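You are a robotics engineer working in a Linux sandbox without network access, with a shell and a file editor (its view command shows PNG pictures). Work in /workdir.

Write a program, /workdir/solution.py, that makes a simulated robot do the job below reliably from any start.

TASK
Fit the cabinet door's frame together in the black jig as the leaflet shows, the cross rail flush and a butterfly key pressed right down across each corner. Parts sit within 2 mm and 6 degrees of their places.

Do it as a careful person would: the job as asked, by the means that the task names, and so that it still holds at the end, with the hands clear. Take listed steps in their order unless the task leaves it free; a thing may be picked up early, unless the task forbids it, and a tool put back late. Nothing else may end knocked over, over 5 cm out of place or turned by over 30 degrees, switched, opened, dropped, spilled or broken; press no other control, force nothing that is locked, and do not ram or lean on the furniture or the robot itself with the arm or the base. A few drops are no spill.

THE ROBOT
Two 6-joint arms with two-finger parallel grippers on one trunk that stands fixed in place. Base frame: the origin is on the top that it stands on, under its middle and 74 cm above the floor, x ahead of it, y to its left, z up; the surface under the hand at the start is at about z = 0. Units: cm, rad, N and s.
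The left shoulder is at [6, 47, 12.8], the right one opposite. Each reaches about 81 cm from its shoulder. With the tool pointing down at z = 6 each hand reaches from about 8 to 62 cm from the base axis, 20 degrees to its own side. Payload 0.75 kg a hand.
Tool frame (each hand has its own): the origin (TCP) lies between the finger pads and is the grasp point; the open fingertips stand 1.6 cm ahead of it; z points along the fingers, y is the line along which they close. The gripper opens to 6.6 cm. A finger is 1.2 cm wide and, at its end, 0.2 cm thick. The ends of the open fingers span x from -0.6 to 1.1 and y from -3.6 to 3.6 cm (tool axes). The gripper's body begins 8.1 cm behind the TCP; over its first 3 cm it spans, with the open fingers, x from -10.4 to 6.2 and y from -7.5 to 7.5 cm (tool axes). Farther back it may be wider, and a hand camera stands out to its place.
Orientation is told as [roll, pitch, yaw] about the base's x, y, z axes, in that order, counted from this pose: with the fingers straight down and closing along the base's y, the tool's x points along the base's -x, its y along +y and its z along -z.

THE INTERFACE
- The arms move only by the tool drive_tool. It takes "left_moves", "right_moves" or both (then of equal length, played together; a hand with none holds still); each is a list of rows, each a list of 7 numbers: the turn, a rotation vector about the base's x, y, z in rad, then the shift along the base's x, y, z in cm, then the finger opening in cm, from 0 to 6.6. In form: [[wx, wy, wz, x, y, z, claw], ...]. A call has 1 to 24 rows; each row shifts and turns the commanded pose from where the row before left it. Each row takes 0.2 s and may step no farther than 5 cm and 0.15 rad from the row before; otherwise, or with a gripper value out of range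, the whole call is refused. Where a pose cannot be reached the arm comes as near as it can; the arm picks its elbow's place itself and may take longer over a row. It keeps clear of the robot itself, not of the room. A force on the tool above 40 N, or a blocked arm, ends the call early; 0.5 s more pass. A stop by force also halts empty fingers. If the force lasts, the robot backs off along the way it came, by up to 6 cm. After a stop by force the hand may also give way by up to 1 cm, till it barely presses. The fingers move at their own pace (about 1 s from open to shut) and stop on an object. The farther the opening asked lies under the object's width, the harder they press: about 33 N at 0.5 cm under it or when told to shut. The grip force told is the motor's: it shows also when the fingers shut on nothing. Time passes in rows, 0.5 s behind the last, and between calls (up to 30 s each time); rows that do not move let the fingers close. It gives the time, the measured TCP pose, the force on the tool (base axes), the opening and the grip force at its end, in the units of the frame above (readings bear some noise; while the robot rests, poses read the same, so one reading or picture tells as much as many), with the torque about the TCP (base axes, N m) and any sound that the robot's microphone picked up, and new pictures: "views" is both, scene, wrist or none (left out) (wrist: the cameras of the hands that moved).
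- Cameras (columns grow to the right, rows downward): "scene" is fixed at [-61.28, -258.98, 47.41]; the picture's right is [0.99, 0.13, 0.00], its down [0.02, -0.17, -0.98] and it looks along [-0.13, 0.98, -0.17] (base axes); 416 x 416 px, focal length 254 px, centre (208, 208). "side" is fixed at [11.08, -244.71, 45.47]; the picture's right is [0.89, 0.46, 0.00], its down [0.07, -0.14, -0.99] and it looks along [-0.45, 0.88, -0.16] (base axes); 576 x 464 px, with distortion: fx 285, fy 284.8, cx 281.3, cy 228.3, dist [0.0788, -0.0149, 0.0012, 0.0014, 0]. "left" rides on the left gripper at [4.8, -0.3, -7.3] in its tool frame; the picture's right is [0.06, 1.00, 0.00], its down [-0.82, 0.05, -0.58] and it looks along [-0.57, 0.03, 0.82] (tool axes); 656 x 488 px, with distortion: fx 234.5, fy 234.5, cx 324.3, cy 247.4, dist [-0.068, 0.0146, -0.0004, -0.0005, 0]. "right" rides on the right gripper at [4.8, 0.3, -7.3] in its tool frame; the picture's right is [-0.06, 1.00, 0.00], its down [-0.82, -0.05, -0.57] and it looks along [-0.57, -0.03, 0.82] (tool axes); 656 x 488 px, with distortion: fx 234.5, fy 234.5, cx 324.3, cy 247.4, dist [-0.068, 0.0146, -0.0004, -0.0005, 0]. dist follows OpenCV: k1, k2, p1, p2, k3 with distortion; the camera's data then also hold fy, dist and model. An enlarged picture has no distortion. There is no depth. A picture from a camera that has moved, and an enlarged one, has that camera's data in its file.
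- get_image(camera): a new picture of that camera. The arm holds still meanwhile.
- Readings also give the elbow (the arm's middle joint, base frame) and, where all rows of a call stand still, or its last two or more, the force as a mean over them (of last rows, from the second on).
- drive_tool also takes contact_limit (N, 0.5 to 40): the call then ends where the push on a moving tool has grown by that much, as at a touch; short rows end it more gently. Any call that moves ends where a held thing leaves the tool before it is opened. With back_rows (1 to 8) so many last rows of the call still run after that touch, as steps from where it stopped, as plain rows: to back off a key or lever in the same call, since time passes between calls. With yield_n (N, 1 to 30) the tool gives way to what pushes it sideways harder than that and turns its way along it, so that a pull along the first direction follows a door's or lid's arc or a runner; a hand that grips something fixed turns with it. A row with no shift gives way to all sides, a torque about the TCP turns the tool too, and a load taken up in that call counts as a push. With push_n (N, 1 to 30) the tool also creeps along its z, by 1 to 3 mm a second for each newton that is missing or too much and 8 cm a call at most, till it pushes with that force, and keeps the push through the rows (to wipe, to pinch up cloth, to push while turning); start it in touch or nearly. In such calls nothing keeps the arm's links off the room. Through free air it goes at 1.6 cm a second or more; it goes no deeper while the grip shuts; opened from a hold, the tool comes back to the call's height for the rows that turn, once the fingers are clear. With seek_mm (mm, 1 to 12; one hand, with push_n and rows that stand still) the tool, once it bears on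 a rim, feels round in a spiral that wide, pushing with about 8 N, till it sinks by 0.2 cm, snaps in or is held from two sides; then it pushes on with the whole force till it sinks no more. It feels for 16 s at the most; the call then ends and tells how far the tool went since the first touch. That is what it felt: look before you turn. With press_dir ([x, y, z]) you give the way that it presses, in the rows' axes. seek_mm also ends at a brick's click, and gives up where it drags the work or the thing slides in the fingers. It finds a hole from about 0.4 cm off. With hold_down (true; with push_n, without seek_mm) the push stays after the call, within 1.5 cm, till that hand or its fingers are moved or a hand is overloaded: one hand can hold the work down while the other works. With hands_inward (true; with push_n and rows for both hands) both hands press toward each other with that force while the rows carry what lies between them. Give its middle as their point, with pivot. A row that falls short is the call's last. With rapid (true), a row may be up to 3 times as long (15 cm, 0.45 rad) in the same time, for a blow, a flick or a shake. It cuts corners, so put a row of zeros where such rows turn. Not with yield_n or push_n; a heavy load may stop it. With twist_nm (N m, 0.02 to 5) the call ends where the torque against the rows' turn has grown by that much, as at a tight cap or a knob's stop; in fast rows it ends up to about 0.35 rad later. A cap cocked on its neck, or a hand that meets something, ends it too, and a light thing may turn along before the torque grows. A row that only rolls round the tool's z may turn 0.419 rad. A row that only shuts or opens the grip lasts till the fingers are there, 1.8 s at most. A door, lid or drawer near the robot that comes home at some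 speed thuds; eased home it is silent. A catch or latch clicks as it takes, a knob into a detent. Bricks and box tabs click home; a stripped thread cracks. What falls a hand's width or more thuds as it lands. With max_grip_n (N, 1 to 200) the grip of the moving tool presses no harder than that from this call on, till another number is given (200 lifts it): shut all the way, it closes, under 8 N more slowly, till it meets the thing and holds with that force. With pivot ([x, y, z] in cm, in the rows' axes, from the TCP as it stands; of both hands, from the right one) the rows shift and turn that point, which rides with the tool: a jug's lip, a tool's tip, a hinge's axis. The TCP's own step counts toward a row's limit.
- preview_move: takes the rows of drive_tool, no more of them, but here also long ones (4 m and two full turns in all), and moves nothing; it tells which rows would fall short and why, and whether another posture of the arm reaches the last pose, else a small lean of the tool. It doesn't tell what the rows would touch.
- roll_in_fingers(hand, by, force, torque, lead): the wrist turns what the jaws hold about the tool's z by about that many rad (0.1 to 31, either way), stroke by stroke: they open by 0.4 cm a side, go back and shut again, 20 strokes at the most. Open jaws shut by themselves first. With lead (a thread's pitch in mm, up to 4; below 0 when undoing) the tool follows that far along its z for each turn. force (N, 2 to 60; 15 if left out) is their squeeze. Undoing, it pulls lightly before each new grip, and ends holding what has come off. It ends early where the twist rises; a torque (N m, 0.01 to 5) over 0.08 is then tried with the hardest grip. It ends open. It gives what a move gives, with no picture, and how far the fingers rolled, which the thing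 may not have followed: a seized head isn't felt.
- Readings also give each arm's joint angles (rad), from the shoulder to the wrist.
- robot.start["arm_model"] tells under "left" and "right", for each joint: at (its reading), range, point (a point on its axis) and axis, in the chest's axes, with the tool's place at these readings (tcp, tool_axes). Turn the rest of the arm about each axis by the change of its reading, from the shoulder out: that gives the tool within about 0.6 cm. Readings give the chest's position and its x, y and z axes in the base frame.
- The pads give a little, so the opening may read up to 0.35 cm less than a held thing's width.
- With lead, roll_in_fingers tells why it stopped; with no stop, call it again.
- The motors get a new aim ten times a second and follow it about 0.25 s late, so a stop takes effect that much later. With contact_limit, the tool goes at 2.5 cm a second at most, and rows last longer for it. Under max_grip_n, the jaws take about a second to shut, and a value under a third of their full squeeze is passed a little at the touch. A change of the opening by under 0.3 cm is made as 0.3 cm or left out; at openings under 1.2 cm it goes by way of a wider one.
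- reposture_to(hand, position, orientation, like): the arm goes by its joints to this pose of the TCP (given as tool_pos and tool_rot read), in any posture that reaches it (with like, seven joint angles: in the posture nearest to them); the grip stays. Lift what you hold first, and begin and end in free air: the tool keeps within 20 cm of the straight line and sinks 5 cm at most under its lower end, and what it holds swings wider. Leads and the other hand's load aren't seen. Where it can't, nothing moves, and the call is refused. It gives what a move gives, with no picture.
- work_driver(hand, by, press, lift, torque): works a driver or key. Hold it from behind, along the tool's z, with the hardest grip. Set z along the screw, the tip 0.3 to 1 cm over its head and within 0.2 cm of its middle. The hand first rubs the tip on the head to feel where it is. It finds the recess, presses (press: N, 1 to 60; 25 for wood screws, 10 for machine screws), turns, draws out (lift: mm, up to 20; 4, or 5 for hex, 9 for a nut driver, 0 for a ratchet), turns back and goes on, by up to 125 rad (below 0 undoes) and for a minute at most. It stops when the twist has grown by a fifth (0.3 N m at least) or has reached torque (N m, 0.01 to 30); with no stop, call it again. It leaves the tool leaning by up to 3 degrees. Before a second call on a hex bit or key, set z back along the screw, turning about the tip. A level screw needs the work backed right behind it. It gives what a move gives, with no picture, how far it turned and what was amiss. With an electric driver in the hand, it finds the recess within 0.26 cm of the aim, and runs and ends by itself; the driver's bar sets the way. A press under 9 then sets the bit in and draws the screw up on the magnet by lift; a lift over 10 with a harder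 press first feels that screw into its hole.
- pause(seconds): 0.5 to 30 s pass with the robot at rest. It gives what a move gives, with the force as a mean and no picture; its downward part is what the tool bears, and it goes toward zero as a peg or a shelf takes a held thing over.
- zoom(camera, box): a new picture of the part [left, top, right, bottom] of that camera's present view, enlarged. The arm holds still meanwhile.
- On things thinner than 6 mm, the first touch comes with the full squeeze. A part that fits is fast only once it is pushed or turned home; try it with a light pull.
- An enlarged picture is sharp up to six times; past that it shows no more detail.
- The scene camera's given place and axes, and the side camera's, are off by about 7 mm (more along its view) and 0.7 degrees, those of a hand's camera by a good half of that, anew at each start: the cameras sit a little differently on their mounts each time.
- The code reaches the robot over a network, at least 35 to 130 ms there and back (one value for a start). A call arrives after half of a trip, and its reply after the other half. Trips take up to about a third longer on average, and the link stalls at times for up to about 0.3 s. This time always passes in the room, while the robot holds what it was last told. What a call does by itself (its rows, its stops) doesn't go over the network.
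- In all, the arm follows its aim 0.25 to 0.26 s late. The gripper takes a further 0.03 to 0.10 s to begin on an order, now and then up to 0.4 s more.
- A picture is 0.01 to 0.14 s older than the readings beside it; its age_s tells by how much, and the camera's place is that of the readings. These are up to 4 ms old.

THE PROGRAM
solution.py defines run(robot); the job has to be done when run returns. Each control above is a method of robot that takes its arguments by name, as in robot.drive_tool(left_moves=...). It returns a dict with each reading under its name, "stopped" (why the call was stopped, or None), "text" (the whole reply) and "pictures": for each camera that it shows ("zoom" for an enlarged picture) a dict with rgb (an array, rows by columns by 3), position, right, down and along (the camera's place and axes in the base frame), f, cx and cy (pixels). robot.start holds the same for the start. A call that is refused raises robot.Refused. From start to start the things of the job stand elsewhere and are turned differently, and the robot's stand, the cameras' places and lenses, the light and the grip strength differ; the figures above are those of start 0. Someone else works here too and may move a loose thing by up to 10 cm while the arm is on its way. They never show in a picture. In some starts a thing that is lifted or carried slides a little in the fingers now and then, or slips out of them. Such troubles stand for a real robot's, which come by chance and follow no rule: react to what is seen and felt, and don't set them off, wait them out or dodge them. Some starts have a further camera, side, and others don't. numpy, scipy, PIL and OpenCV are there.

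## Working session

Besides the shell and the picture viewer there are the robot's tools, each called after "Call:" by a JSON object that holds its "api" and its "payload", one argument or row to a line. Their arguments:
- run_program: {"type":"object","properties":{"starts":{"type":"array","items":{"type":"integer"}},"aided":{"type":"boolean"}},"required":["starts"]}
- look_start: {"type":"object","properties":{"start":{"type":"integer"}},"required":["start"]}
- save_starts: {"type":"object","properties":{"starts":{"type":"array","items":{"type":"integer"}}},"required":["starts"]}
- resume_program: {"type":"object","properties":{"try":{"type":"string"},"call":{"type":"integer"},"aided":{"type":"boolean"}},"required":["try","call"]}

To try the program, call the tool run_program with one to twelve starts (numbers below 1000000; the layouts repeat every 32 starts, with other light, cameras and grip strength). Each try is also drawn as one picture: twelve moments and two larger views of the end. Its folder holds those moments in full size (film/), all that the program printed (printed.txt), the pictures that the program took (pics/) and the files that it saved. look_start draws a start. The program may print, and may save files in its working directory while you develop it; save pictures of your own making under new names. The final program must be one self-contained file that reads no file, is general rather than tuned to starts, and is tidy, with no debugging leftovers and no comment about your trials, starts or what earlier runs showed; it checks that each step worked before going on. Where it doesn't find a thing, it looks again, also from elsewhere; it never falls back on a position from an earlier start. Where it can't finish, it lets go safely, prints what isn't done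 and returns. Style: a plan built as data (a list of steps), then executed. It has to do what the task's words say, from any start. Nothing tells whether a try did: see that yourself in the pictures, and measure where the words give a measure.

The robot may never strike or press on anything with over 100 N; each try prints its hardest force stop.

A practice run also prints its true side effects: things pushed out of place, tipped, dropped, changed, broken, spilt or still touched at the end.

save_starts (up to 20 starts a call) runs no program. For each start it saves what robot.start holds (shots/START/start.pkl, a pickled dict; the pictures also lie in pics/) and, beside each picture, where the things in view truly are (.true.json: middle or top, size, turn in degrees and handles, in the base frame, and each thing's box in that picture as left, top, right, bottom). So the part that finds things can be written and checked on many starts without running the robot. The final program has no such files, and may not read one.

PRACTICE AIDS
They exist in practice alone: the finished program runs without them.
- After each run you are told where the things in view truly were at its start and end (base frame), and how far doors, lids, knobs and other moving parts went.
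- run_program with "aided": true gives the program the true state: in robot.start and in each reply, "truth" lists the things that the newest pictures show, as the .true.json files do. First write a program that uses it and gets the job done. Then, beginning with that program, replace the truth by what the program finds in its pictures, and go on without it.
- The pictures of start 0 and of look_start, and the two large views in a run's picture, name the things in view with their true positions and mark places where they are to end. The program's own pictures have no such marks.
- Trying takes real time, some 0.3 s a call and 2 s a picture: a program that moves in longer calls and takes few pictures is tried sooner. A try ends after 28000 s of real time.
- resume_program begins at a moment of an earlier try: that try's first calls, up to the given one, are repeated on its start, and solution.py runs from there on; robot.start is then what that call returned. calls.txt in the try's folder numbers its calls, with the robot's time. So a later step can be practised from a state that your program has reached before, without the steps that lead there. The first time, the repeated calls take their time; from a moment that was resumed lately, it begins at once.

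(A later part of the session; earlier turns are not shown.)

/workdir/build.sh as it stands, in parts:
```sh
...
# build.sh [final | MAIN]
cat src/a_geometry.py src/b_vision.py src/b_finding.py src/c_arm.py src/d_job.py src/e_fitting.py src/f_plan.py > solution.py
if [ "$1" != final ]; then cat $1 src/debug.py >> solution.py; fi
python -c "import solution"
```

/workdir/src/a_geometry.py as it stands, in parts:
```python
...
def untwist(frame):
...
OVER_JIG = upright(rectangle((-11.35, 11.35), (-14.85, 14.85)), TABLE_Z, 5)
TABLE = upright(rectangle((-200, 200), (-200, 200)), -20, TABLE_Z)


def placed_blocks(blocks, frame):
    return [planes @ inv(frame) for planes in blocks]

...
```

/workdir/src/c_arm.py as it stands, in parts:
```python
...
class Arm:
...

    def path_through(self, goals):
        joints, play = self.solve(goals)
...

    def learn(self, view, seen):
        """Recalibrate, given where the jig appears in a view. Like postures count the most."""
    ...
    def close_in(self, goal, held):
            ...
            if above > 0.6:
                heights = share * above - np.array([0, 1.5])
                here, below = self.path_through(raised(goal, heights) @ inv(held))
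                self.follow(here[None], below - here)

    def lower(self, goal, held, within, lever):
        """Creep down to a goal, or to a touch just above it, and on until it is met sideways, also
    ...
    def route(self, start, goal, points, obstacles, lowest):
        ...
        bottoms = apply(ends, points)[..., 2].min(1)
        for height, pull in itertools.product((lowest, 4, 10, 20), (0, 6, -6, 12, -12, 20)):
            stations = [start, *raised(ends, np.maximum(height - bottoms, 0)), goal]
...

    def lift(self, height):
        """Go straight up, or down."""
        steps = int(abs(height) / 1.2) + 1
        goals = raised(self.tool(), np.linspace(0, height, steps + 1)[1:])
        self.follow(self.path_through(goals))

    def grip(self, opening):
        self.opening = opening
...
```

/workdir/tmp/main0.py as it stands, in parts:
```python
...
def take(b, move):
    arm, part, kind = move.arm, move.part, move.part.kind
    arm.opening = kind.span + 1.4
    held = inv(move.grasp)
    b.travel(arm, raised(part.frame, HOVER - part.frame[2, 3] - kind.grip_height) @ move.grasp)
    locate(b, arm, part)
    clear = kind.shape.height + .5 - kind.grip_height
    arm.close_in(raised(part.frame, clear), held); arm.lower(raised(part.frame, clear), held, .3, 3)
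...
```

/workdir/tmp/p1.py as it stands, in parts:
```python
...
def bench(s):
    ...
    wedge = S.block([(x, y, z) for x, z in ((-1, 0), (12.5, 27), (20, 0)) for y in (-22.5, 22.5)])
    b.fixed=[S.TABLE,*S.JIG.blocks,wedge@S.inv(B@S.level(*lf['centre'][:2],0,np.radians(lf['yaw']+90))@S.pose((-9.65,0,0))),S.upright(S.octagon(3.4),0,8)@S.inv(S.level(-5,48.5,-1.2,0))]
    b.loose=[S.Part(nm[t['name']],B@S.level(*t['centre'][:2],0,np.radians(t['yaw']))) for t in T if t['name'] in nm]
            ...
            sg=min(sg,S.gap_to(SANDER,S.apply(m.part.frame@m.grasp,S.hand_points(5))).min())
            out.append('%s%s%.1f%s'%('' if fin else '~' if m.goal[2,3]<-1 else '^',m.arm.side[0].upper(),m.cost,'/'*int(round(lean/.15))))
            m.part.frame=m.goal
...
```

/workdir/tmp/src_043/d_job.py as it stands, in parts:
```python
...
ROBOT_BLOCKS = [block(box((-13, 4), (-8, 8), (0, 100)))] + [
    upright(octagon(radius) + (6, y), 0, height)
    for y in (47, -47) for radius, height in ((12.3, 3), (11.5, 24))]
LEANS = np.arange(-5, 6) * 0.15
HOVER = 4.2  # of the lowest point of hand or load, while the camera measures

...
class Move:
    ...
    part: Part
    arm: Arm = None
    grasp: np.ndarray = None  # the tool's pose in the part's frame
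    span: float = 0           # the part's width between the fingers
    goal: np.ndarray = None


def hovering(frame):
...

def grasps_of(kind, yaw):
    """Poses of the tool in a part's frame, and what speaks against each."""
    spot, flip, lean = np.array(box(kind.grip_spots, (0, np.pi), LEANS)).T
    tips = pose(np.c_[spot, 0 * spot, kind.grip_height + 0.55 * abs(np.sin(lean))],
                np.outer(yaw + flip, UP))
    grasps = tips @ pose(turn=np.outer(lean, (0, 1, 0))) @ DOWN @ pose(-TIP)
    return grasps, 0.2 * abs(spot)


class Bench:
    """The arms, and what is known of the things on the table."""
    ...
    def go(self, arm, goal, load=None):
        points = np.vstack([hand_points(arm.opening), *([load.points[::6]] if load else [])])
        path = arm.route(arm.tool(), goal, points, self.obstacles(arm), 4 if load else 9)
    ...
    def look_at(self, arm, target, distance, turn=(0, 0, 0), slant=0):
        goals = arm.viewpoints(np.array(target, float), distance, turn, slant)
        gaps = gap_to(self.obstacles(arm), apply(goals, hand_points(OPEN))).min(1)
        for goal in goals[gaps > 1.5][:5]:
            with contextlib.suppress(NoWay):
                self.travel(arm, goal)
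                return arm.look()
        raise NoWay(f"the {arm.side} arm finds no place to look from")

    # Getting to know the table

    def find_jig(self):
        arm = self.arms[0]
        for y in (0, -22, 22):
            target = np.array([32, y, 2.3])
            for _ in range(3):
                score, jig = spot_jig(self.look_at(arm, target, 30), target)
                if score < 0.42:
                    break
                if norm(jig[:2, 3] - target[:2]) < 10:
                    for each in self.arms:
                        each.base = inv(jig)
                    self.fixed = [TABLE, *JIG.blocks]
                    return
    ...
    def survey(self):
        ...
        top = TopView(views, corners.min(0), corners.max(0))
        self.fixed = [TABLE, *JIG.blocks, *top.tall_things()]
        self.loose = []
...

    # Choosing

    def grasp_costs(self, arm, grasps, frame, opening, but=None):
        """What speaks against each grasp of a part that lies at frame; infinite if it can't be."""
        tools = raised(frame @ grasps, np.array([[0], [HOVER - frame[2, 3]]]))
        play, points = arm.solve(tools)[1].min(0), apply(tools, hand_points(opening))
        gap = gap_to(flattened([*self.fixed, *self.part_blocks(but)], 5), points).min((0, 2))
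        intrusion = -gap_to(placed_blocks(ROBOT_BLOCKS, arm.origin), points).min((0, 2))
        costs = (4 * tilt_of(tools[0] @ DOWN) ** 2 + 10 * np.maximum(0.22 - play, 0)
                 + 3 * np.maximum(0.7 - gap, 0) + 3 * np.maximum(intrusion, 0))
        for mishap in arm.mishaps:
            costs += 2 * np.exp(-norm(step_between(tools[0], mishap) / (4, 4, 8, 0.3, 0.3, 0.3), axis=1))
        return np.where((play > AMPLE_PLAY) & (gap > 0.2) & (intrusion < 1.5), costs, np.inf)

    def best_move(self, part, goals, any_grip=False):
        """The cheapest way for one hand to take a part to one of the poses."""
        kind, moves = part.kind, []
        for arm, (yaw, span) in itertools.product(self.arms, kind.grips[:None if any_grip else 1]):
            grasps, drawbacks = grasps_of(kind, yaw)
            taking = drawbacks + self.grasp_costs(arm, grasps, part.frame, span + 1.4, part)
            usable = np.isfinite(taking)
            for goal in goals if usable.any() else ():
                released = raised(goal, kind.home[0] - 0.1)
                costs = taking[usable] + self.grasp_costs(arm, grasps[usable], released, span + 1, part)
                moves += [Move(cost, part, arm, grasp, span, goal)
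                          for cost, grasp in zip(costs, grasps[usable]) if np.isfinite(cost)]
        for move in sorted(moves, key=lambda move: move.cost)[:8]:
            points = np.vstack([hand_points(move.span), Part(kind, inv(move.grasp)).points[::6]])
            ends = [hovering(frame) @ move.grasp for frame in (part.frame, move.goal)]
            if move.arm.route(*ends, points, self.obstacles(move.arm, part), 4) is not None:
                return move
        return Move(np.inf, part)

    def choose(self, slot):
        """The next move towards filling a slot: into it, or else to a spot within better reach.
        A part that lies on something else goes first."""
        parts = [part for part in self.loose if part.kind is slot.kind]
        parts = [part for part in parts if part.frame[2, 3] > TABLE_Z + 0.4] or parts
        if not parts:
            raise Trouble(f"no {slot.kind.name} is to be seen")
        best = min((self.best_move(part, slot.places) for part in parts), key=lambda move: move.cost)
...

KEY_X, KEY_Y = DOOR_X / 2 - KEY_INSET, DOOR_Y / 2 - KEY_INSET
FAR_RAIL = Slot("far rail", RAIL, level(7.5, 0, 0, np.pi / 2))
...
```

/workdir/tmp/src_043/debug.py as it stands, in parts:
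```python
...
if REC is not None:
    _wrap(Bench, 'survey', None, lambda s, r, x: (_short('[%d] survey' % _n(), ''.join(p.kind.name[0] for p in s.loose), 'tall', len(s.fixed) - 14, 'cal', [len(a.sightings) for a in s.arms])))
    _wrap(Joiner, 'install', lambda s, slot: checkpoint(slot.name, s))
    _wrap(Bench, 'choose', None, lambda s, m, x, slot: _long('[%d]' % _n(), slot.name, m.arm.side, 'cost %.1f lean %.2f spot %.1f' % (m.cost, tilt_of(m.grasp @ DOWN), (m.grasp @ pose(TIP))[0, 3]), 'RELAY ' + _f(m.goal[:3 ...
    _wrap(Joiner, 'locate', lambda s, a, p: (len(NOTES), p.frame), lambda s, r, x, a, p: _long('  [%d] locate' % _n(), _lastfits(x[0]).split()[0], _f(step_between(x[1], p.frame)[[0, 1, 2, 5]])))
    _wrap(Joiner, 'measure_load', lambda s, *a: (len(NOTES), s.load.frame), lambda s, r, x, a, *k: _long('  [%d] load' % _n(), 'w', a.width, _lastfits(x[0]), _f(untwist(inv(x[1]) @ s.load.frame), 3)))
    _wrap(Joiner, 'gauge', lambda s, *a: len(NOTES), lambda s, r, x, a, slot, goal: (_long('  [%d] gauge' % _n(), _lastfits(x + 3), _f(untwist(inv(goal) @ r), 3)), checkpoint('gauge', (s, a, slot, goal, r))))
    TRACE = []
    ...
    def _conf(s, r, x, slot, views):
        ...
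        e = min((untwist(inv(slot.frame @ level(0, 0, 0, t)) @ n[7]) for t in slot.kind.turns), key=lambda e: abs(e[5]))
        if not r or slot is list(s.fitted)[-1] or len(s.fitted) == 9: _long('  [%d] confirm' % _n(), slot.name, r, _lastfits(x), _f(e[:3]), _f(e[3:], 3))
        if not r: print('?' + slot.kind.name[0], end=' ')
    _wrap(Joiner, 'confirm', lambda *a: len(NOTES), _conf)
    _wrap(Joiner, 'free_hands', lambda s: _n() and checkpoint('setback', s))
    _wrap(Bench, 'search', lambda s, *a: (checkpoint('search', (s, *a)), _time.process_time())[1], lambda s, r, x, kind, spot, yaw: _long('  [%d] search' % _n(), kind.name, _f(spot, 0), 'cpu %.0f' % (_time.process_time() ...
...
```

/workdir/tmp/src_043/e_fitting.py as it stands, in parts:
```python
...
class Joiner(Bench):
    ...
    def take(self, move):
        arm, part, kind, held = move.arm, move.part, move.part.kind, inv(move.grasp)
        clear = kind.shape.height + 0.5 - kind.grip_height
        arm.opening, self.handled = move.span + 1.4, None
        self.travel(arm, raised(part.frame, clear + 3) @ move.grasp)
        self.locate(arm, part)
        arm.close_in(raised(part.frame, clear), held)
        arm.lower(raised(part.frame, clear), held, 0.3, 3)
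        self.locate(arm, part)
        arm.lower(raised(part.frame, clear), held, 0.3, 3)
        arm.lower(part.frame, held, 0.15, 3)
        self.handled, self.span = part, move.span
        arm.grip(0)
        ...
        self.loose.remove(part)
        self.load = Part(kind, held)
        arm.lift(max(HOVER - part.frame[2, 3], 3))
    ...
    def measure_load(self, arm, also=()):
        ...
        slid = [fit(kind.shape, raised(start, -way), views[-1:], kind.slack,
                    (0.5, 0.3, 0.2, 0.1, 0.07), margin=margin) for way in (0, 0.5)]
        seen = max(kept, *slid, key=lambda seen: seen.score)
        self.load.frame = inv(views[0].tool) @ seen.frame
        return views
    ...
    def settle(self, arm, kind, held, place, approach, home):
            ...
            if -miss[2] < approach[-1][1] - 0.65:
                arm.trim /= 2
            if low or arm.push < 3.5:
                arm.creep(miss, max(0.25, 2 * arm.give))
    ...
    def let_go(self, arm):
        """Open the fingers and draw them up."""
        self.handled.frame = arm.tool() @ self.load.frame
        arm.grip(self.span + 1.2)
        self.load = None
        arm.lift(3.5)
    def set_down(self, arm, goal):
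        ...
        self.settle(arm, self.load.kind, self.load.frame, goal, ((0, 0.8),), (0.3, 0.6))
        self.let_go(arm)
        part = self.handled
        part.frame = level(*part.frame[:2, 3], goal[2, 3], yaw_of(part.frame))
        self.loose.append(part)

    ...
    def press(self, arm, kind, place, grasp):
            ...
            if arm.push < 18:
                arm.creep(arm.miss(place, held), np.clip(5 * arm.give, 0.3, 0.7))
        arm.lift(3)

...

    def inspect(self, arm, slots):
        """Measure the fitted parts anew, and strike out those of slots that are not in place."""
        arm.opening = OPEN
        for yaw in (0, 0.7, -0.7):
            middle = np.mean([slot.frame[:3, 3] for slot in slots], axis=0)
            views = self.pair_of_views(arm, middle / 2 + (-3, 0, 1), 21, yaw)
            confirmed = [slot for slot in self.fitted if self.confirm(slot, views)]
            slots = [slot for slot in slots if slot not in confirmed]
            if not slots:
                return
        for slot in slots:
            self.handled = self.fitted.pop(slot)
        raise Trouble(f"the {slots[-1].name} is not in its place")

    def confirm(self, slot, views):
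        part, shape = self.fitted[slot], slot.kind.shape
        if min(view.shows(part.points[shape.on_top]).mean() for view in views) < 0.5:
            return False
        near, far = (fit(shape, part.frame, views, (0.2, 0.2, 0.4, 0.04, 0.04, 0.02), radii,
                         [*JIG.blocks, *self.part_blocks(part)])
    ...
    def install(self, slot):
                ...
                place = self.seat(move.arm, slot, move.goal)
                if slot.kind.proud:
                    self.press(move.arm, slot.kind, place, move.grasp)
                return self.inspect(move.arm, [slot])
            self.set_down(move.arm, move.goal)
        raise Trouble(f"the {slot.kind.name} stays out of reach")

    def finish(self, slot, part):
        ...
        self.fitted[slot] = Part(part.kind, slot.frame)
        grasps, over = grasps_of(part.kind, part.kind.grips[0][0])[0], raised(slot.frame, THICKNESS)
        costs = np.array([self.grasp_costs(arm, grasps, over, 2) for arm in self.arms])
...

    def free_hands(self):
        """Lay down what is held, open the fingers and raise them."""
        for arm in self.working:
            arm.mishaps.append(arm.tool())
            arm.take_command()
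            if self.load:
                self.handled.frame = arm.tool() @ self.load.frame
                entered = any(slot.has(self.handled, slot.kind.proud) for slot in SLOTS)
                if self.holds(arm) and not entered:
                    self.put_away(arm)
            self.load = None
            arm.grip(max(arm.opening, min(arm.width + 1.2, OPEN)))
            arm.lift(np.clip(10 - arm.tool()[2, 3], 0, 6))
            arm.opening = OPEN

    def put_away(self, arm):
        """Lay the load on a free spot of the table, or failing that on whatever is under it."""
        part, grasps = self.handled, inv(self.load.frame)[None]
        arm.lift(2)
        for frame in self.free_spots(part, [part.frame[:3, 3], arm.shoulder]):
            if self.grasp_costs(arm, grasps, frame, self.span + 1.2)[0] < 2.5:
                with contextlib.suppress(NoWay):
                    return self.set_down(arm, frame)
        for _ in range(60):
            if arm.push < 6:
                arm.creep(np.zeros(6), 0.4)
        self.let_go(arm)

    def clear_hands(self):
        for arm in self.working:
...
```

```bash
cd /workdir && cat > tmp/ed.py <<'E'
def edit(p, *pairs):
    s=open(p).read()
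    for a,b in pairs:
        assert s.count(a)==1,(p,a,s.count(a))
        s=s.replace(a,b)
    open(p,'w').write(s)
def between(p, start, end, new):
    s=open(p).read(); i=s.index(start); j=s.index(end,i) if end else len(s)
    open(p,'w').write(s[:i]+new+s[j:])
E
sed -i 's/S.octagon(3.4)/S.circle(3.2)/' tmp/p1.py; python - <<'E'
import sys; sys.path[:0]=['tmp']
from ed import *
between('src/c_arm.py',"    def path_through","    def learn","")
edit('src/c_arm.py',
("""                heights = share * above - np.array([0, 1.5])
                here, below = self.path_through(raised(goal, heights) @ inv(held))
""","""                heights = share * above - np.array([0, 1.5])
                (here, below), play = self.solve(raised(goal, heights) @ inv(held))
                if play.min() < 0:
                    raise NoWay(f"the {self.side} arm is at the end of its reach")
"""))
between('src/c_arm.py',"    def lift(","    def grip(",'''    def lift(self, height):
        """Go straight up, as far as the arm reaches."""
        path, play = self.solve(raised(self.tool(), np.linspace(0, height, int(height / 1.2) + 2)))
        self.follow(path[1:][play[1:] > -0.02] if play[1] > -0.02 else self.joints[None])

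''')
edit('src/d_job.py',
("""    upright(octagon(radius) + (6, y), 0, height)
    for y in (47, -47) for radius, height in ((12.3, 3), (11.5, 24))]""",
"""    upright(circle(radius) + (6, y), 0, height)
    for y in (47, -47) for radius, height in ((12.2, 9), (10.8, 24))]"""),
("""    arm: Arm = None
    grasp: np.ndarray = None  # the tool's pose in the part's frame
    span: float = 0           # the part's width between the fingers
    goal: np.ndarray = None
""","""    arm: Arm
    grasp: np.ndarray  # the tool's pose in the part's frame
    span: float        # the part's width between the fingers
    skew: float        # by how much they turn it as they close
    goal: np.ndarray
"""),
("points = np.vstack([hand_points(arm.opening), *([load.points[::6]] if load else [])])",
 "points = np.vstack([OPEN_HAND, *([load.points[::6]] if load else [])])"),
("apply(goals, hand_points(OPEN))","apply(goals, OPEN_HAND)"),
("HOVER = 4.2","OPEN_HAND = hand_points(OPEN)\nHOVER = 4.2"),
)
between('src/d_job.py',"def grasps_of","class Bench",'''def grasps_of(kind, yaw):
    """Poses of the tool in a part's frame."""
    spot, flip, lean = np.array(box(kind.grip_spots, (0, np.pi), LEANS)).T
    tips = pose(np.c_[spot, 0 * spot, kind.grip_height + 0.55 * abs(np.sin(lean))],
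                np.outer(yaw + flip, UP))
    return tips @ pose(turn=np.outer(lean, (0, 1, 0))) @ DOWN @ pose(-TIP)


''')
between('src/d_job.py',"    # Choosing","KEY_X, KEY_Y =",'''    # Choosing

    def grasp_costs(self, arm, grasps, frame, opening, but=None):
        """What speaks against each grasp of a part that lies at frame; infinite if it can't be."""
        tools = raised(frame @ grasps, np.array([[0], [HOVER - frame[2, 3]]]))
        play, things = arm.solve(tools)[1].min(0), [*self.fixed, *self.part_blocks(but)]
        gap = gap_to(flattened(things, 5), apply(tools, hand_points(opening))).min((0, 2))
        room = gap_to(placed_blocks(ROBOT_BLOCKS, arm.origin), apply(tools, OPEN_HAND)).min((0, 2))
        costs = (4 * tilt_of(tools[0] @ DOWN) ** 2 + 0.1 * abs((grasps @ pose(TIP))[:, 0, 3])
                 + 10 * np.maximum(0.22 - play, 0) + 3 * np.maximum(0.7 - gap, 0)
                 + 8 * np.maximum(0.3 - room, 0))
        for mishap in arm.mishaps:
            distance = norm(step_between(tools[0], mishap) / (4, 4, 8, 0.3, 0.3, 0.3), axis=1)
            costs += 2 * np.exp(-distance)
        return np.where((play > AMPLE_PLAY) & (gap > 0.2) & (room > -1), costs, np.inf)

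    def costs_at(self, kind, frame, but=None):
        """The costs of grasps by arm, grip and grasp."""
        return np.array([[self.grasp_costs(arm, grasps_of(kind, yaw), frame, span + 1.2, but)
                          for yaw, span in kind.grips] for arm in self.arms])

    def choose(self, slot):
        """The next move towards filling a slot: into it, or else to a spot within better reach.
        A part that lies on something else goes first."""
        kind = slot.kind
        parts = [part for part in self.loose if part.kind is kind]
        parts = [part for part in parts if part.frame[2, 3] > TABLE_Z + 0.4] or parts
        if not parts:
            raise Trouble(f"no {kind.name} is to be seen")
        taking = np.array([[self.costs_at(kind, part.frame @ level(0, 0, 0, skew), part) + 8 * abs(skew)
                            for skew in kind.skews] for part in parts])
        goals = slot.places
        laying = [self.costs_at(kind, raised(goal, kind.home[0] - 0.1)) for goal in goals]
        for costs in laying:
            costs[:, 1:] = np.inf
        fitting, shoulders = np.min(laying, axis=0), [arm.shoulder for arm in self.arms]
        for frame in itertools.islice(self.free_spots(kind, shoulders, JIG_FLOOR), 150):
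            if (taking + np.min(laying, axis=0)).min() <= taking.min() + fitting.min() + 1.5:
                break
            costs = self.costs_at(kind, frame)
            goals.append(frame)
            laying.append(costs + 1 + (costs + fitting).min())
        costs = np.array([taking + costs for costs in laying])
        for index in np.argsort(costs, axis=None)[:min(np.isfinite(costs).sum(), 30)]:
            goal, part, skew, arm, grip, grasp = np.unravel_index(index, costs.shape)
            yaw, span = kind.grips[grip]
            move = Move(costs.flat[index], parts[part], self.arms[arm], grasps_of(kind, yaw)[grasp],
                        span, kind.skews[skew], goals[goal])
            if self.has_route(move):
                return move
        raise Trouble(f"no hand can take the {kind.name} to its place")

    def has_route(self, move):
        points = np.vstack([OPEN_HAND, Part(move.part.kind, inv(move.grasp)).points[::6]])
        ends = [hovering(frame) @ move.grasp for frame in (move.part.frame, move.goal)]
        return move.arm.route(*ends, points, self.obstacles(move.arm, move.part), 4) is not None

    def free_spots(self, kind, near, also=()):
        """Poses in which a part can lie clear, on the table or at the spots also, in the order of
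        their distance from the farthest of the points near."""
        arm = self.arms[0]
        obstacles = flattened(self.obstacles(arm), 20)
        table = apply(arm.origin, box(np.arange(15, 51, 5), np.arange(-55, 56, 5), [0]))
        spots = [*((x, y, TABLE_Z) for x, y, _ in table if abs(y) < 42), *also]
        for spot in sorted(spots, key=lambda spot: norm(np.subtract(spot, near), axis=1).max()):
            for yaw in np.arange(4 * (3 - len(kind.turns))) * np.pi / 4:
                frame = level(*spot, yaw)
                if gap_to(obstacles, Part(kind, raised(frame, 0.1)).points).min() > 1:
                    yield frame


''')
edit('src/d_job.py',("OPEN_HAND = hand_points(OPEN)\n","OPEN_HAND = hand_points(OPEN)\nJIG_FLOOR = box([0], (0, 5, -5), [0])  # spots where a part can change hands\n"))
E
./build.sh && (python tmp/p1.py $(seq 0 15) > tmp/o1.txt & python tmp/p1.py $(seq 16 31) > tmp/o2.txt; wait; cat tmp/o1.txt tmp/o2.txt)
```

```text
0 [37. -3.] 11s sander 6.7 L2.0// L0.4/ ~R1.0 L0.0 R0.0 L1.5// ~R1.6 L0.6 ~R1.0 L0.0 R0.0 R0.7//
1 [31.  0.] 11s sander 9.0 L0.5/ L0.3 ~R1.0 L0.0 R0.0 L0.0 ~R1.0 L0.0 ~R1.0 L0.0 R0.0 R0.2/
2 [ 36. -25.] 8s sander 7.8 R0.3 R0.3 R0.0 R0.0 ~L1.2/ R0.0 R0.0 R0.0 R0.0 R4.6///
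3 [31.  0.] 9s sander 5.8 L0.5/ L0.3 ~R1.0 L0.0 R0.0 L0.0 ~R1.0 L0.0 ~R1.0 L0.0 ~R1.0 R0.0 none
4 [36. -5.] 12s sander 3.1 ~L1.7 R0.5/ L0.4/ ~R1.0 L0.0 R0.0 ~L1.2/ R0.0 ~R1.8 L0.8 R1.2/ R0.0 R0.0
5 [36. -5.] 13s sander 7.7 ~L1.8 R0.5/ L0.4/ ~R1.0 L0.0 R0.0 ~L1.2/ R0.0 ~R1.8 L0.8 R1.2/ R0.0 R1.1//
6 [ 36. -15.] 26s sander 9.0 ~L1.5 R0.3 ~L1.5 R0.3 R0.0 R0.0 ~L1.0 R0.0 R0.5/ R0.0 R0.0 R2.4///
7 [36. -5.] 12s sander 7.3 ~L1.7 R0.5/ L0.4/ ~R1.0 L0.0 R0.0 ~L1.0 R0.0 ~R1.7 L0.7 R1.2/ R0.0 R6.5///
8 [31.  0.] 27s sander 4.4 L0.5/ L0.3 ~R1.0 L0.0 R0.0 L1.3// ~R1.0 L0.0 ~R1.2/ L0.0 R0.0 ~R2.6/// R0.0
9 [32. -4.] 14s sander 9.0 L1.2// L0.3 ~R1.0 L0.0 R0.0 L5.5/ ~R1.0 L0.0 R1.0/ R0.4 none
10 [36.  0.] 9s sander 2.1 L1.2// L0.3 ~R1.0 L0.0 R0.0 L0.4/ ~R1.0 L0.0 ~R1.0 L0.0 R0.7// none
11 [36. -5.] 12s sander 1.8 ~L1.7 R0.4/ L0.4/ ~R1.0 L0.0 R0.0 ~L1.0 R0.0 ~R1.8 L0.8 R1.2/ R0.0 R0.7
12 [27.  1.] 7s sander 9.0 L0.3 L0.3 ^R1.0 L0.3 R0.0 L0.0 ^R1.2 L0.2/ ^R1.2 L0.2/ none none
13 [31.  0.] 11s sander 3.1 L0.5/ L0.3 ~R1.0 L0.0 R0.0 L0.0 ~R1.0 L0.0 ~R1.0 L0.0 R0.0 R0.2/
14 [36. -5.] 13s sander 6.2 ~L1.7 R0.5/ L0.4/ ~R1.0 L0.0 R0.0 ~L1.2/ R0.0 ~R1.8 L0.8 ~R1.0 L0.0 ~R2.6/// R0.0 none
15 [31.  0.] 7s sander 4.1 L0.5/ L0.3 ~R1.0 L0.0 R0.0 L0.0 ~R1.0 L0.0 ~R1.0 L0.0 none none
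16 [31.  0.] 8s sander 5.5 L0.5/ L0.3 L0.2/ R0.0 L0.2/ ~R1.0 L0.0 ~R1.0 L0.0 R0.0 none
17 [36. -5.] 25s sander 0.5 ~L1.7 R0.5/ L0.4/ ~R1.0 L0.0 R0.0 ~L1.0 R0.0 ~R1.8 L0.8 R1.2/ ~R2.6/// R0.0 none
18 [36.  0.] 6s sander 6.3 L1.2// L0.3 L0.2/ R0.0 L0.4/ ~R1.0 L0.0 ~R1.7// L0.0 none none
19 [ 36. -10.] 11s sander 9.0 ~L1.5 R0.3 ~L1.5 R0.3 R0.6/ R0.0 ~L1.0 R0.0 R1.2// R0.0 R0.0 R0.2/
20 [ 36. -15.] 11s sander 5.6 ~L1.5 R0.3 ~L1.5 R0.3 R0.0 R0.0 ~L1.0 R0.0 R0.4/ R0.0 R0.0 R0.2/
21 [31.  0.] 7s sander 9.0 L0.5/ L0.3 ~R1.0 L0.0 R0.0 L0.0 ~R1.0 L0.0 ~R1.0 L0.0 none none
22 [26. -4.] 8s sander 5.4 L0.7/ L0.3 R1.3/ R0.0 L0.4/ R1.0// R0.3/ R0.0 R0.0
23 [32.  2.] 9s sander 5.6 L0.4/ L0.3 ~R1.0 L0.0 R0.0 L0.0 ~R1.0 L0.0 ~R1.0 L0.0 R0.0 none
24 [36.  0.] 12s sander 5.8 L1.2// L0.3 ~R1.0 L0.0 R0.0 L0.4/ ~R1.0 L0.0 ~R1.0 L0.0 R0.0 R0.0
25 [36. -5.] 12s sander 6.0 ~L1.8 R0.5/ L0.4/ ~R1.0 L0.0 R0.0 ~L1.0 R0.0 ~R1.8 L0.8 R1.2/ R0.0 R0.0
26 [31.  0.] 9s sander 3.7 L0.5/ L0.3 ~R1.0 L0.0 R0.0 L0.0 ~R1.0 L0.0 ~R1.0 L0.0 R0.0 none
27 [36.  0.] 6s sander 9.0 L1.2// L0.3 L0.0 R0.0 L0.4/ ~R1.0 L0.0 ~R1.0 L0.0 none none
28 [36.  0.] 12s sander -1.2 L1.2// L0.3 ~R1.0 L0.0 R0.0 L0.4/ ~R1.0 L0.0 ~R1.0 L0.0 R0.0 ~R1.5/ R0.0
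29 [31.  9.] 8s sander 9.0 L0.3 FAIL ~R1.0 L0.0 R0.0 L0.0 ~R1.0 L0.0 ~R1.0 L0.0 R0.8 none
30 [37. -2.] 8s sander 9.0 L1.8// FAIL ~R1.0 L0.0 R0.0 L1.1/ ~R1.3 L0.3 ~R1.0 L0.0 R0.0 none
31 [30. -7.] 8s sander 3.6 L1.6// L0.4/ R0.8/ R0.0 ~L1.0 R0.0 R0.9// R0.2/ R0.0 R0.7//
```

```bash
cd /workdir && cat > tmp/tv2.py <<'E'
import sys; sys.path[:0]=['tmp']
from lg import *; import solution as S, cv2
L=load(sys.argv[1]); vs={}
for n in L['notes']:
    for d in n[3]: vs[d['n']]=d
import pickle,glob
class U(pickle.Unpickler):
    def persistent_load(s,p): return None if p=='robot' else getattr(S,p[1]) if p[0]=='class' else (S.KINDS if p[0]=='kind' else S.SLOTS)[p[1]]
j=U(open(sorted(glob.glob(L['dir']+'/state_*.pkl'),key=lambda f:int(f.split('_')[-1][:-4]))[0],'rb')).load()
ims=[]
M=np.array(S.box((-10,15),(54.5,80),(-1.5,8))); T=np.array(S.box((-1,5),(63,69),[20]))
for k,f in sorted(L['file'].items()):
    c,p=list(L['log'][k-1][2]['pictures'].items())[0]
    if c=='left' and 18<k<42 and p['position'][1]>25:
        v=S.View(j.arms[0],dict(p,rgb=np.array(Image.open(f).convert('RGB')))); im=np.array(Image.open(f).convert('RGB'))
        for P in (M,T):
            for a in P:
                for b in P:
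                    if (a!=b).sum()==1:
                        cv2.polylines(im,[v.project(np.linspace(a,b,12)).astype(np.int32)],False,(255,0,255),1)
        ims.append(im)
mont(ims[:6],3,'tmp/a.png',0.8)
E
python tmp/tv2.py 043_start10
```

```text
(no output)
```

View /workdir/tmp/a.png

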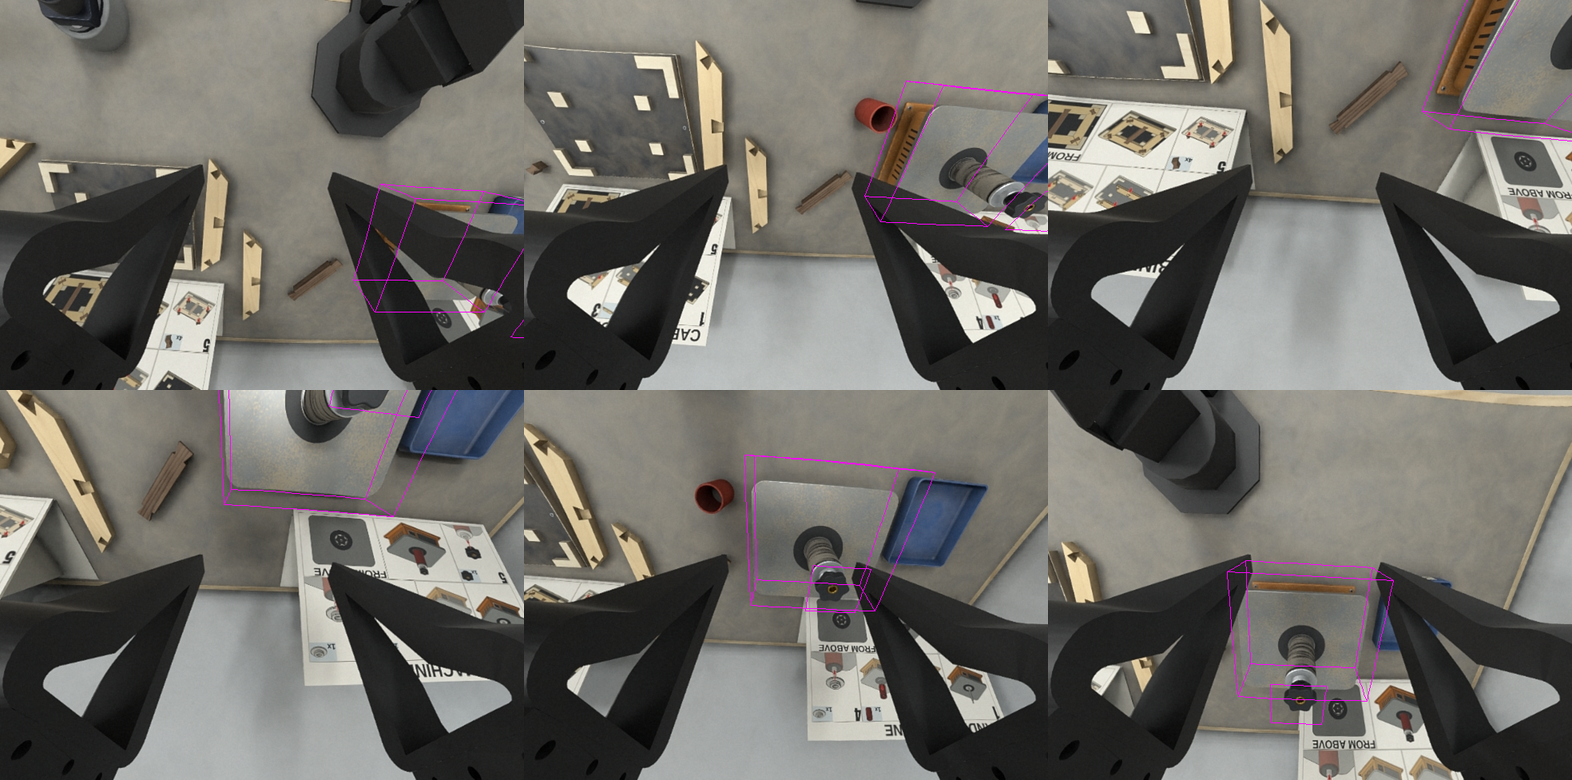

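```bash
cd /workdir && python - <<'E'
import sys; sys.path[:0]=['tmp']
from ed import *
edit('src/a_geometry.py',
("""TABLE = upright(rectangle((-200, 200), (-200, 200)), -20, TABLE_Z)
""","""TABLE = upright(rectangle((-200, 200), (-200, 200)), -20, TABLE_Z)
SANDER = [upright(rectangle((-9.5, 14), (55, 79)), TABLE_Z, 8),  # the machine next to the jig
          upright(circle(3.5) + (2, 66), TABLE_Z, 19)]
FURNITURE = [TABLE, *SANDER, *JIG.blocks]
"""))
edit('src/d_job.py',("self.fixed = [TABLE, *JIG.blocks]","self.fixed = FURNITURE"),
("self.fixed = [TABLE, *JIG.blocks, *top.tall_things()]","self.fixed = [*FURNITURE, *top.tall_things()]"),
("""        with contextlib.suppress(NoWay):
            views = self.pair_of_views(arm, (spot[0] - 2, spot[1], 1), 24, yaw)
            self.note(TopView(views[:1], spot - 24, spot + 24).fallen_parts(kind, views, known))
""","""        with contextlib.suppress(NoWay):
            views = self.pair_of_views(arm, (spot[0] - 2, spot[1], 1), 24, yaw)
            self.note(TopView(views[:1], spot - 24, spot + 24).fallen_parts(kind, views, known))
            for slot in SLOTS:
                if slot.kind is kind and slot not in self.fitted:
                    self.note(self.entered(kind, slot.frame, views))

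    def entered(self, kind, place, views):
        \"\"\"The part, if any, that the views show in a place or part of the way in.\"\"\"
        screens = [*JIG.blocks, *(planes for part in self.fitted.values() for planes in part.blocks)]
        seen = max((fit(kind.shape, raised(place, height), views, (0.2, 0.2, 0.3, 0.1, 0.1, 0.03),
                        (0.4, 0.3, 0.2, 0.1), screens) for height in (0, 0.5, 1)),
                   key=lambda seen: seen.score)
        off = untwist(inv(place) @ seen.frame)
        there = seen.score > 0.62 and seen.count > 40 and norm(off[:2]) < 0.45 and off[2] > -0.35
        return [Part(kind, seen.frame)] * bool(there)
"""))
edit('src/c_arm.py',("itertools.product((lowest, 4, 10, 20),","itertools.product((lowest, 4, 10, 22),"))
edit('src/e_fitting.py',
("""margin=margin) for way in (0, 0.5)]
        seen = max(kept, *slid, key=lambda seen: seen.score)
""","""margin=margin) for way in (0, 0.5, -0.7)]
        seen = max(kept, *slid, key=lambda seen: seen.score)
        if seen.score < 0.5:
            raise Trouble(f"the {kind.name} has shifted in the fingers")
"""),
("""                arm.trim /= 2
""","""                miss[:2] = miss[5] = arm.trim[:] = 0  # it has entered, and its place guides it
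"""),
("""        self.handled.frame = arm.tool() @ self.load.frame
        arm.grip(self.span + 1.2)
""","""        arm.relax()
        self.handled.frame = arm.tool() @ self.load.frame
        arm.grip(self.span + 1.2)
"""),
("""                self.let_go(arm)
                self.fitted[slot] = Part(kind, goal)
                return place
""","""                self.let_go(arm)
                return place
"""),
("""                arm.creep(arm.miss(place, held), np.clip(5 * arm.give, 0.3, 0.7))
""","""                miss = arm.miss(place, held) * (arm.push < 6)
                arm.creep(miss, np.clip(5 * arm.give, 0.3, 0.7))
"""),
("""                if slot.kind.proud:
                    self.press(move.arm, slot.kind, place, move.grasp)
                return""","""                if slot.kind.proud:
                    if not self.entered(slot.kind, place, [move.arm.look()]):
                        raise Trouble(f"the {slot.name} has not stayed in")
                    self.press(move.arm, slot.kind, place, move.grasp)
                self.fitted[slot] = Part(slot.kind, move.goal)
                return"""),
("grasps_of(part.kind, part.kind.grips[0][0])[0]","grasps_of(part.kind, part.kind.grips[0][0])"),
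("""        arm.lower(raised(part.frame, clear), held, 0.3, 3)
        self.locate(arm, part)
        arm.lower(raised(part.frame, clear), held, 0.3, 3)
        arm.lower(part.frame, held, 0.15, 3)
""","""        arm.lower(raised(part.frame, clear), held, 0.3, 3)
        self.locate(arm, part)
        arm.lower(raised(part.frame, clear), held, 0.3, 3)
        arm.lower(part.frame, held, 0.15, 3)
"""),
("""        arm, part, kind, held = move.arm, move.part, move.part.kind, inv(move.grasp)
        clear = kind.shape.height + 0.5 - kind.grip_height
        arm.opening, self.handled = move.span + 1.4, None
        self.travel(arm, raised(part.frame, clear + 3) @ move.grasp)
""","""        arm, part, kind = move.arm, move.part, move.part.kind
        held = inv(level(0, 0, 0, move.skew) @ move.grasp)
        clear = kind.shape.height + 0.5 - kind.grip_height
        arm.opening, self.handled = move.span + 1.4 + 2 * abs(move.skew), None
        self.travel(arm, raised(part.frame, clear + 3) @ inv(held))
"""),
("self.load = Part(kind, held)","self.load = Part(kind, inv(move.grasp))"),
)
between('src/e_fitting.py',"    def inspect(","        near, far =",'''    def inspect(self, arm, slots):
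        """Measure the fitted parts anew, those of slots at least. Strike out any not in place."""
        arm.opening, confirmed = OPEN, set()
        for yaw in (0, 0.7, -0.7):
            middle = np.mean([slot.frame[:3, 3] for slot in slots], axis=0)
            views = self.pair_of_views(arm, middle / 2 + (-3, 0, 1), 21, yaw)
            shown = [slot for slot, part in self.fitted.items() if all(
                view.shows(part.points[slot.kind.shape.on_top]).mean() > 0.5 for view in views)]
            confirmed |= {slot for slot in shown if self.confirm(slot, views)}
            slots = [slot for slot in self.fitted if slot in (*slots, *shown) and slot not in confirmed]
            if not slots:
                return
        for slot in slots:
            self.handled = self.fitted.pop(slot)
        raise Trouble(f"the {slots[-1].name} is not in its place")

    def confirm(self, slot, views):
        part, shape = self.fitted[slot], slot.kind.shape
''')
between('src/e_fitting.py',"    def free_hands(","    def clear_hands(",'''    def free_hands(self):
        """Lay down what is held, open the fingers and raise them."""
        for arm in self.working:
            arm.mishaps.append(arm.tool())
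            arm.take_command()
            if self.load:
                self.handled.frame = arm.tool() @ self.load.frame
                entered = any(slot.has(self.handled, slot.kind.proud) for slot in SLOTS)
                if self.holds(arm) and not entered:
                    with contextlib.suppress(Trouble):
                        self.put_away(arm)
            self.load = None
            arm.grip(max(arm.opening, min(arm.width + 1.2, OPEN)))
            arm.lift(np.clip(10 - arm.tool()[2, 3], 0, 6))
            arm.opening = OPEN

    def put_away(self, arm):
        """Lay the load on a free spot of the table, or failing that on whatever is under it."""
        part, grasps = self.handled, inv(self.load.frame)[None]
        arm.lift(2)
        for frame in self.free_spots(part.kind, [part.frame[:3, 3], arm.shoulder]):
            if self.grasp_costs(arm, grasps, frame, self.span + 1.2)[0] < 2.5:
                with contextlib.suppress(NoWay):
                    self.carry_to(arm, frame)
                    break
        for _ in range(60):
            if arm.push < 6:
                arm.creep(np.zeros(6), 0.4)
        self.let_go(arm)

''')
edit('src/debug.py',("len(s.fixed) - 14","len(s.fixed) - len(FURNITURE)"),
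("_lastfits(x + 3)","_lastfits(x + 4)"),
("if not r or slot is list(s.fitted)[-1]","if not r or slot is list(s.fitted)[-1]"),
("""    _wrap(Joiner, 'free_hands',""","""    _wrap(Bench, 'entered', lambda *a: len(NOTES), lambda s, r, x, kind, place, views: _long('  [%d] entered' % _n(), kind.name, _lastfits(x), _f(untwist(inv(place) @ max(NOTES[x:], key=lambda n: n[8])[7])), bool(r)))
    _wrap(Joiner, 'free_hands',"""),
("'cost %.1f lean %.2f spot %.1f' % (m.cost,","'skew %.1f span %.1f cost %.1f lean %.2f spot %.1f' % (m.skew, m.span, m.cost,"))
edit('tmp/p1.py',("b.fixed=[S.TABLE,*S.JIG.blocks,","b.fixed=[*S.FURNITURE,"),("'/'*int(round(lean/.15))))","'/'*int(round(lean/.15))+'s'*(m.skew!=0)+'w'*(m.span<2)+('(%.1f)'%room if room<0.3 else '')))"),
("            out.append('%s%s","            room=S.gap_to(S.placed_blocks(S.ROBOT_BLOCKS,m.arm.origin),S.apply(S.raised(m.part.frame@S.level(0,0,0,m.skew)@m.grasp,np.array([0,5.7])),S.OPEN_HAND)).min()\n            out.append('%s%s"))
E
./build.sh && python tmp/p1.py 2 5 6 7 8 9 17 28 11
```

```text
2 [ 36. -25.] 8s sander 7.8 R0.3 R0.3 R0.0 R0.0 ~L1.2/ R0.0 R0.0 R0.0 R0.0 R4.6///(-0.1)
5 [36. -5.] 13s sander 7.7 ~L1.8 R0.5/ L0.4/ ~R1.0 L0.0 R0.0 ~L1.2/ R0.0 ~R1.8 L0.8 R1.2/ R0.0 R1.1//(0.2)
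6 [ 36. -15.] 28s sander 9.0 ~L1.5 R0.3 ~L1.5 R0.3 R0.0 R0.0 ~L1.0 R0.0 R0.5/ R0.0 R0.0 R2.4///
7 [36. -5.] 13s sander 7.3 ~L1.7 R0.5/ L0.4/ ~R1.0 L0.0 R0.0 ~L1.0 R0.0 ~R1.7 L0.7 R1.2/ R0.0 R6.5///s(0.1)
8 [31.  0.] 27s sander 4.4 L0.5/ L0.3 ~R1.0 L0.0 R0.0 L1.3// ~R1.0w L0.0 ~R1.2/w L0.0 R0.0 ~R2.6///w R0.0
9 [32. -4.] 14s sander 9.0 L1.2// L0.3 ~R1.0 L0.0 R0.0 L5.5/(-0.2) ~R1.0 L0.0 R1.0/ R0.4 none
17 [36. -5.] 26s sander 2.0 ~L1.7 R0.5/ L0.4/ ~R1.0 L0.0 R0.0 ~L1.2/ R0.0 ~R1.8w L0.8 R1.2/ ~R2.6///w R0.0 none
28 [36.  0.] 12s sander 5.3 L1.2// L0.3 ~R1.0 L0.0 R0.0 L0.4/ ~R1.0w L0.0 ~R1.0w L0.0 R0.0 ~R1.5/w(0.3) R0.0
11 [36. -5.] 13s sander 1.8 ~L1.7 R0.4/ L0.4/ ~R1.0 L0.0 R0.0 ~L1.0 R0.0 ~R1.8w L0.8 R1.2/ R0.0 R0.7
```

```bash
cd /workdir && ls && wc -l src/*.py && cat build.sh && ls runs | tail -20
```

```text
build.sh
dev
long.txt
pics
runs
shots
solution.py
src
start0
tmp
  285 src/a_geometry.py
  148 src/b_finding.py
  154 src/b_vision.py
  308 src/c_arm.py
  282 src/d_job.py
  115 src/debug.py
  263 src/e_fitting.py
   51 src/f_plan.py
 1606 total
#!/bin/sh
# build.sh [final | MAIN]
cat src/a_geometry.py src/b_vision.py src/b_finding.py src/c_arm.py src/d_job.py src/e_fitting.py src/f_plan.py > solution.py
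if [ "$1" != final ]; then cat $1 src/debug.py >> solution.py; fi
python -c "import solution"
039_start0
039_start12
039_start14
039_start2
040_start3
040_start4
040_start5
040_start6
040_start7
040_start8
041_start5
042_start7
043_start10
043_start11
043_start13
043_start14
043_start7
043_start9
044_start7
045_start7
```

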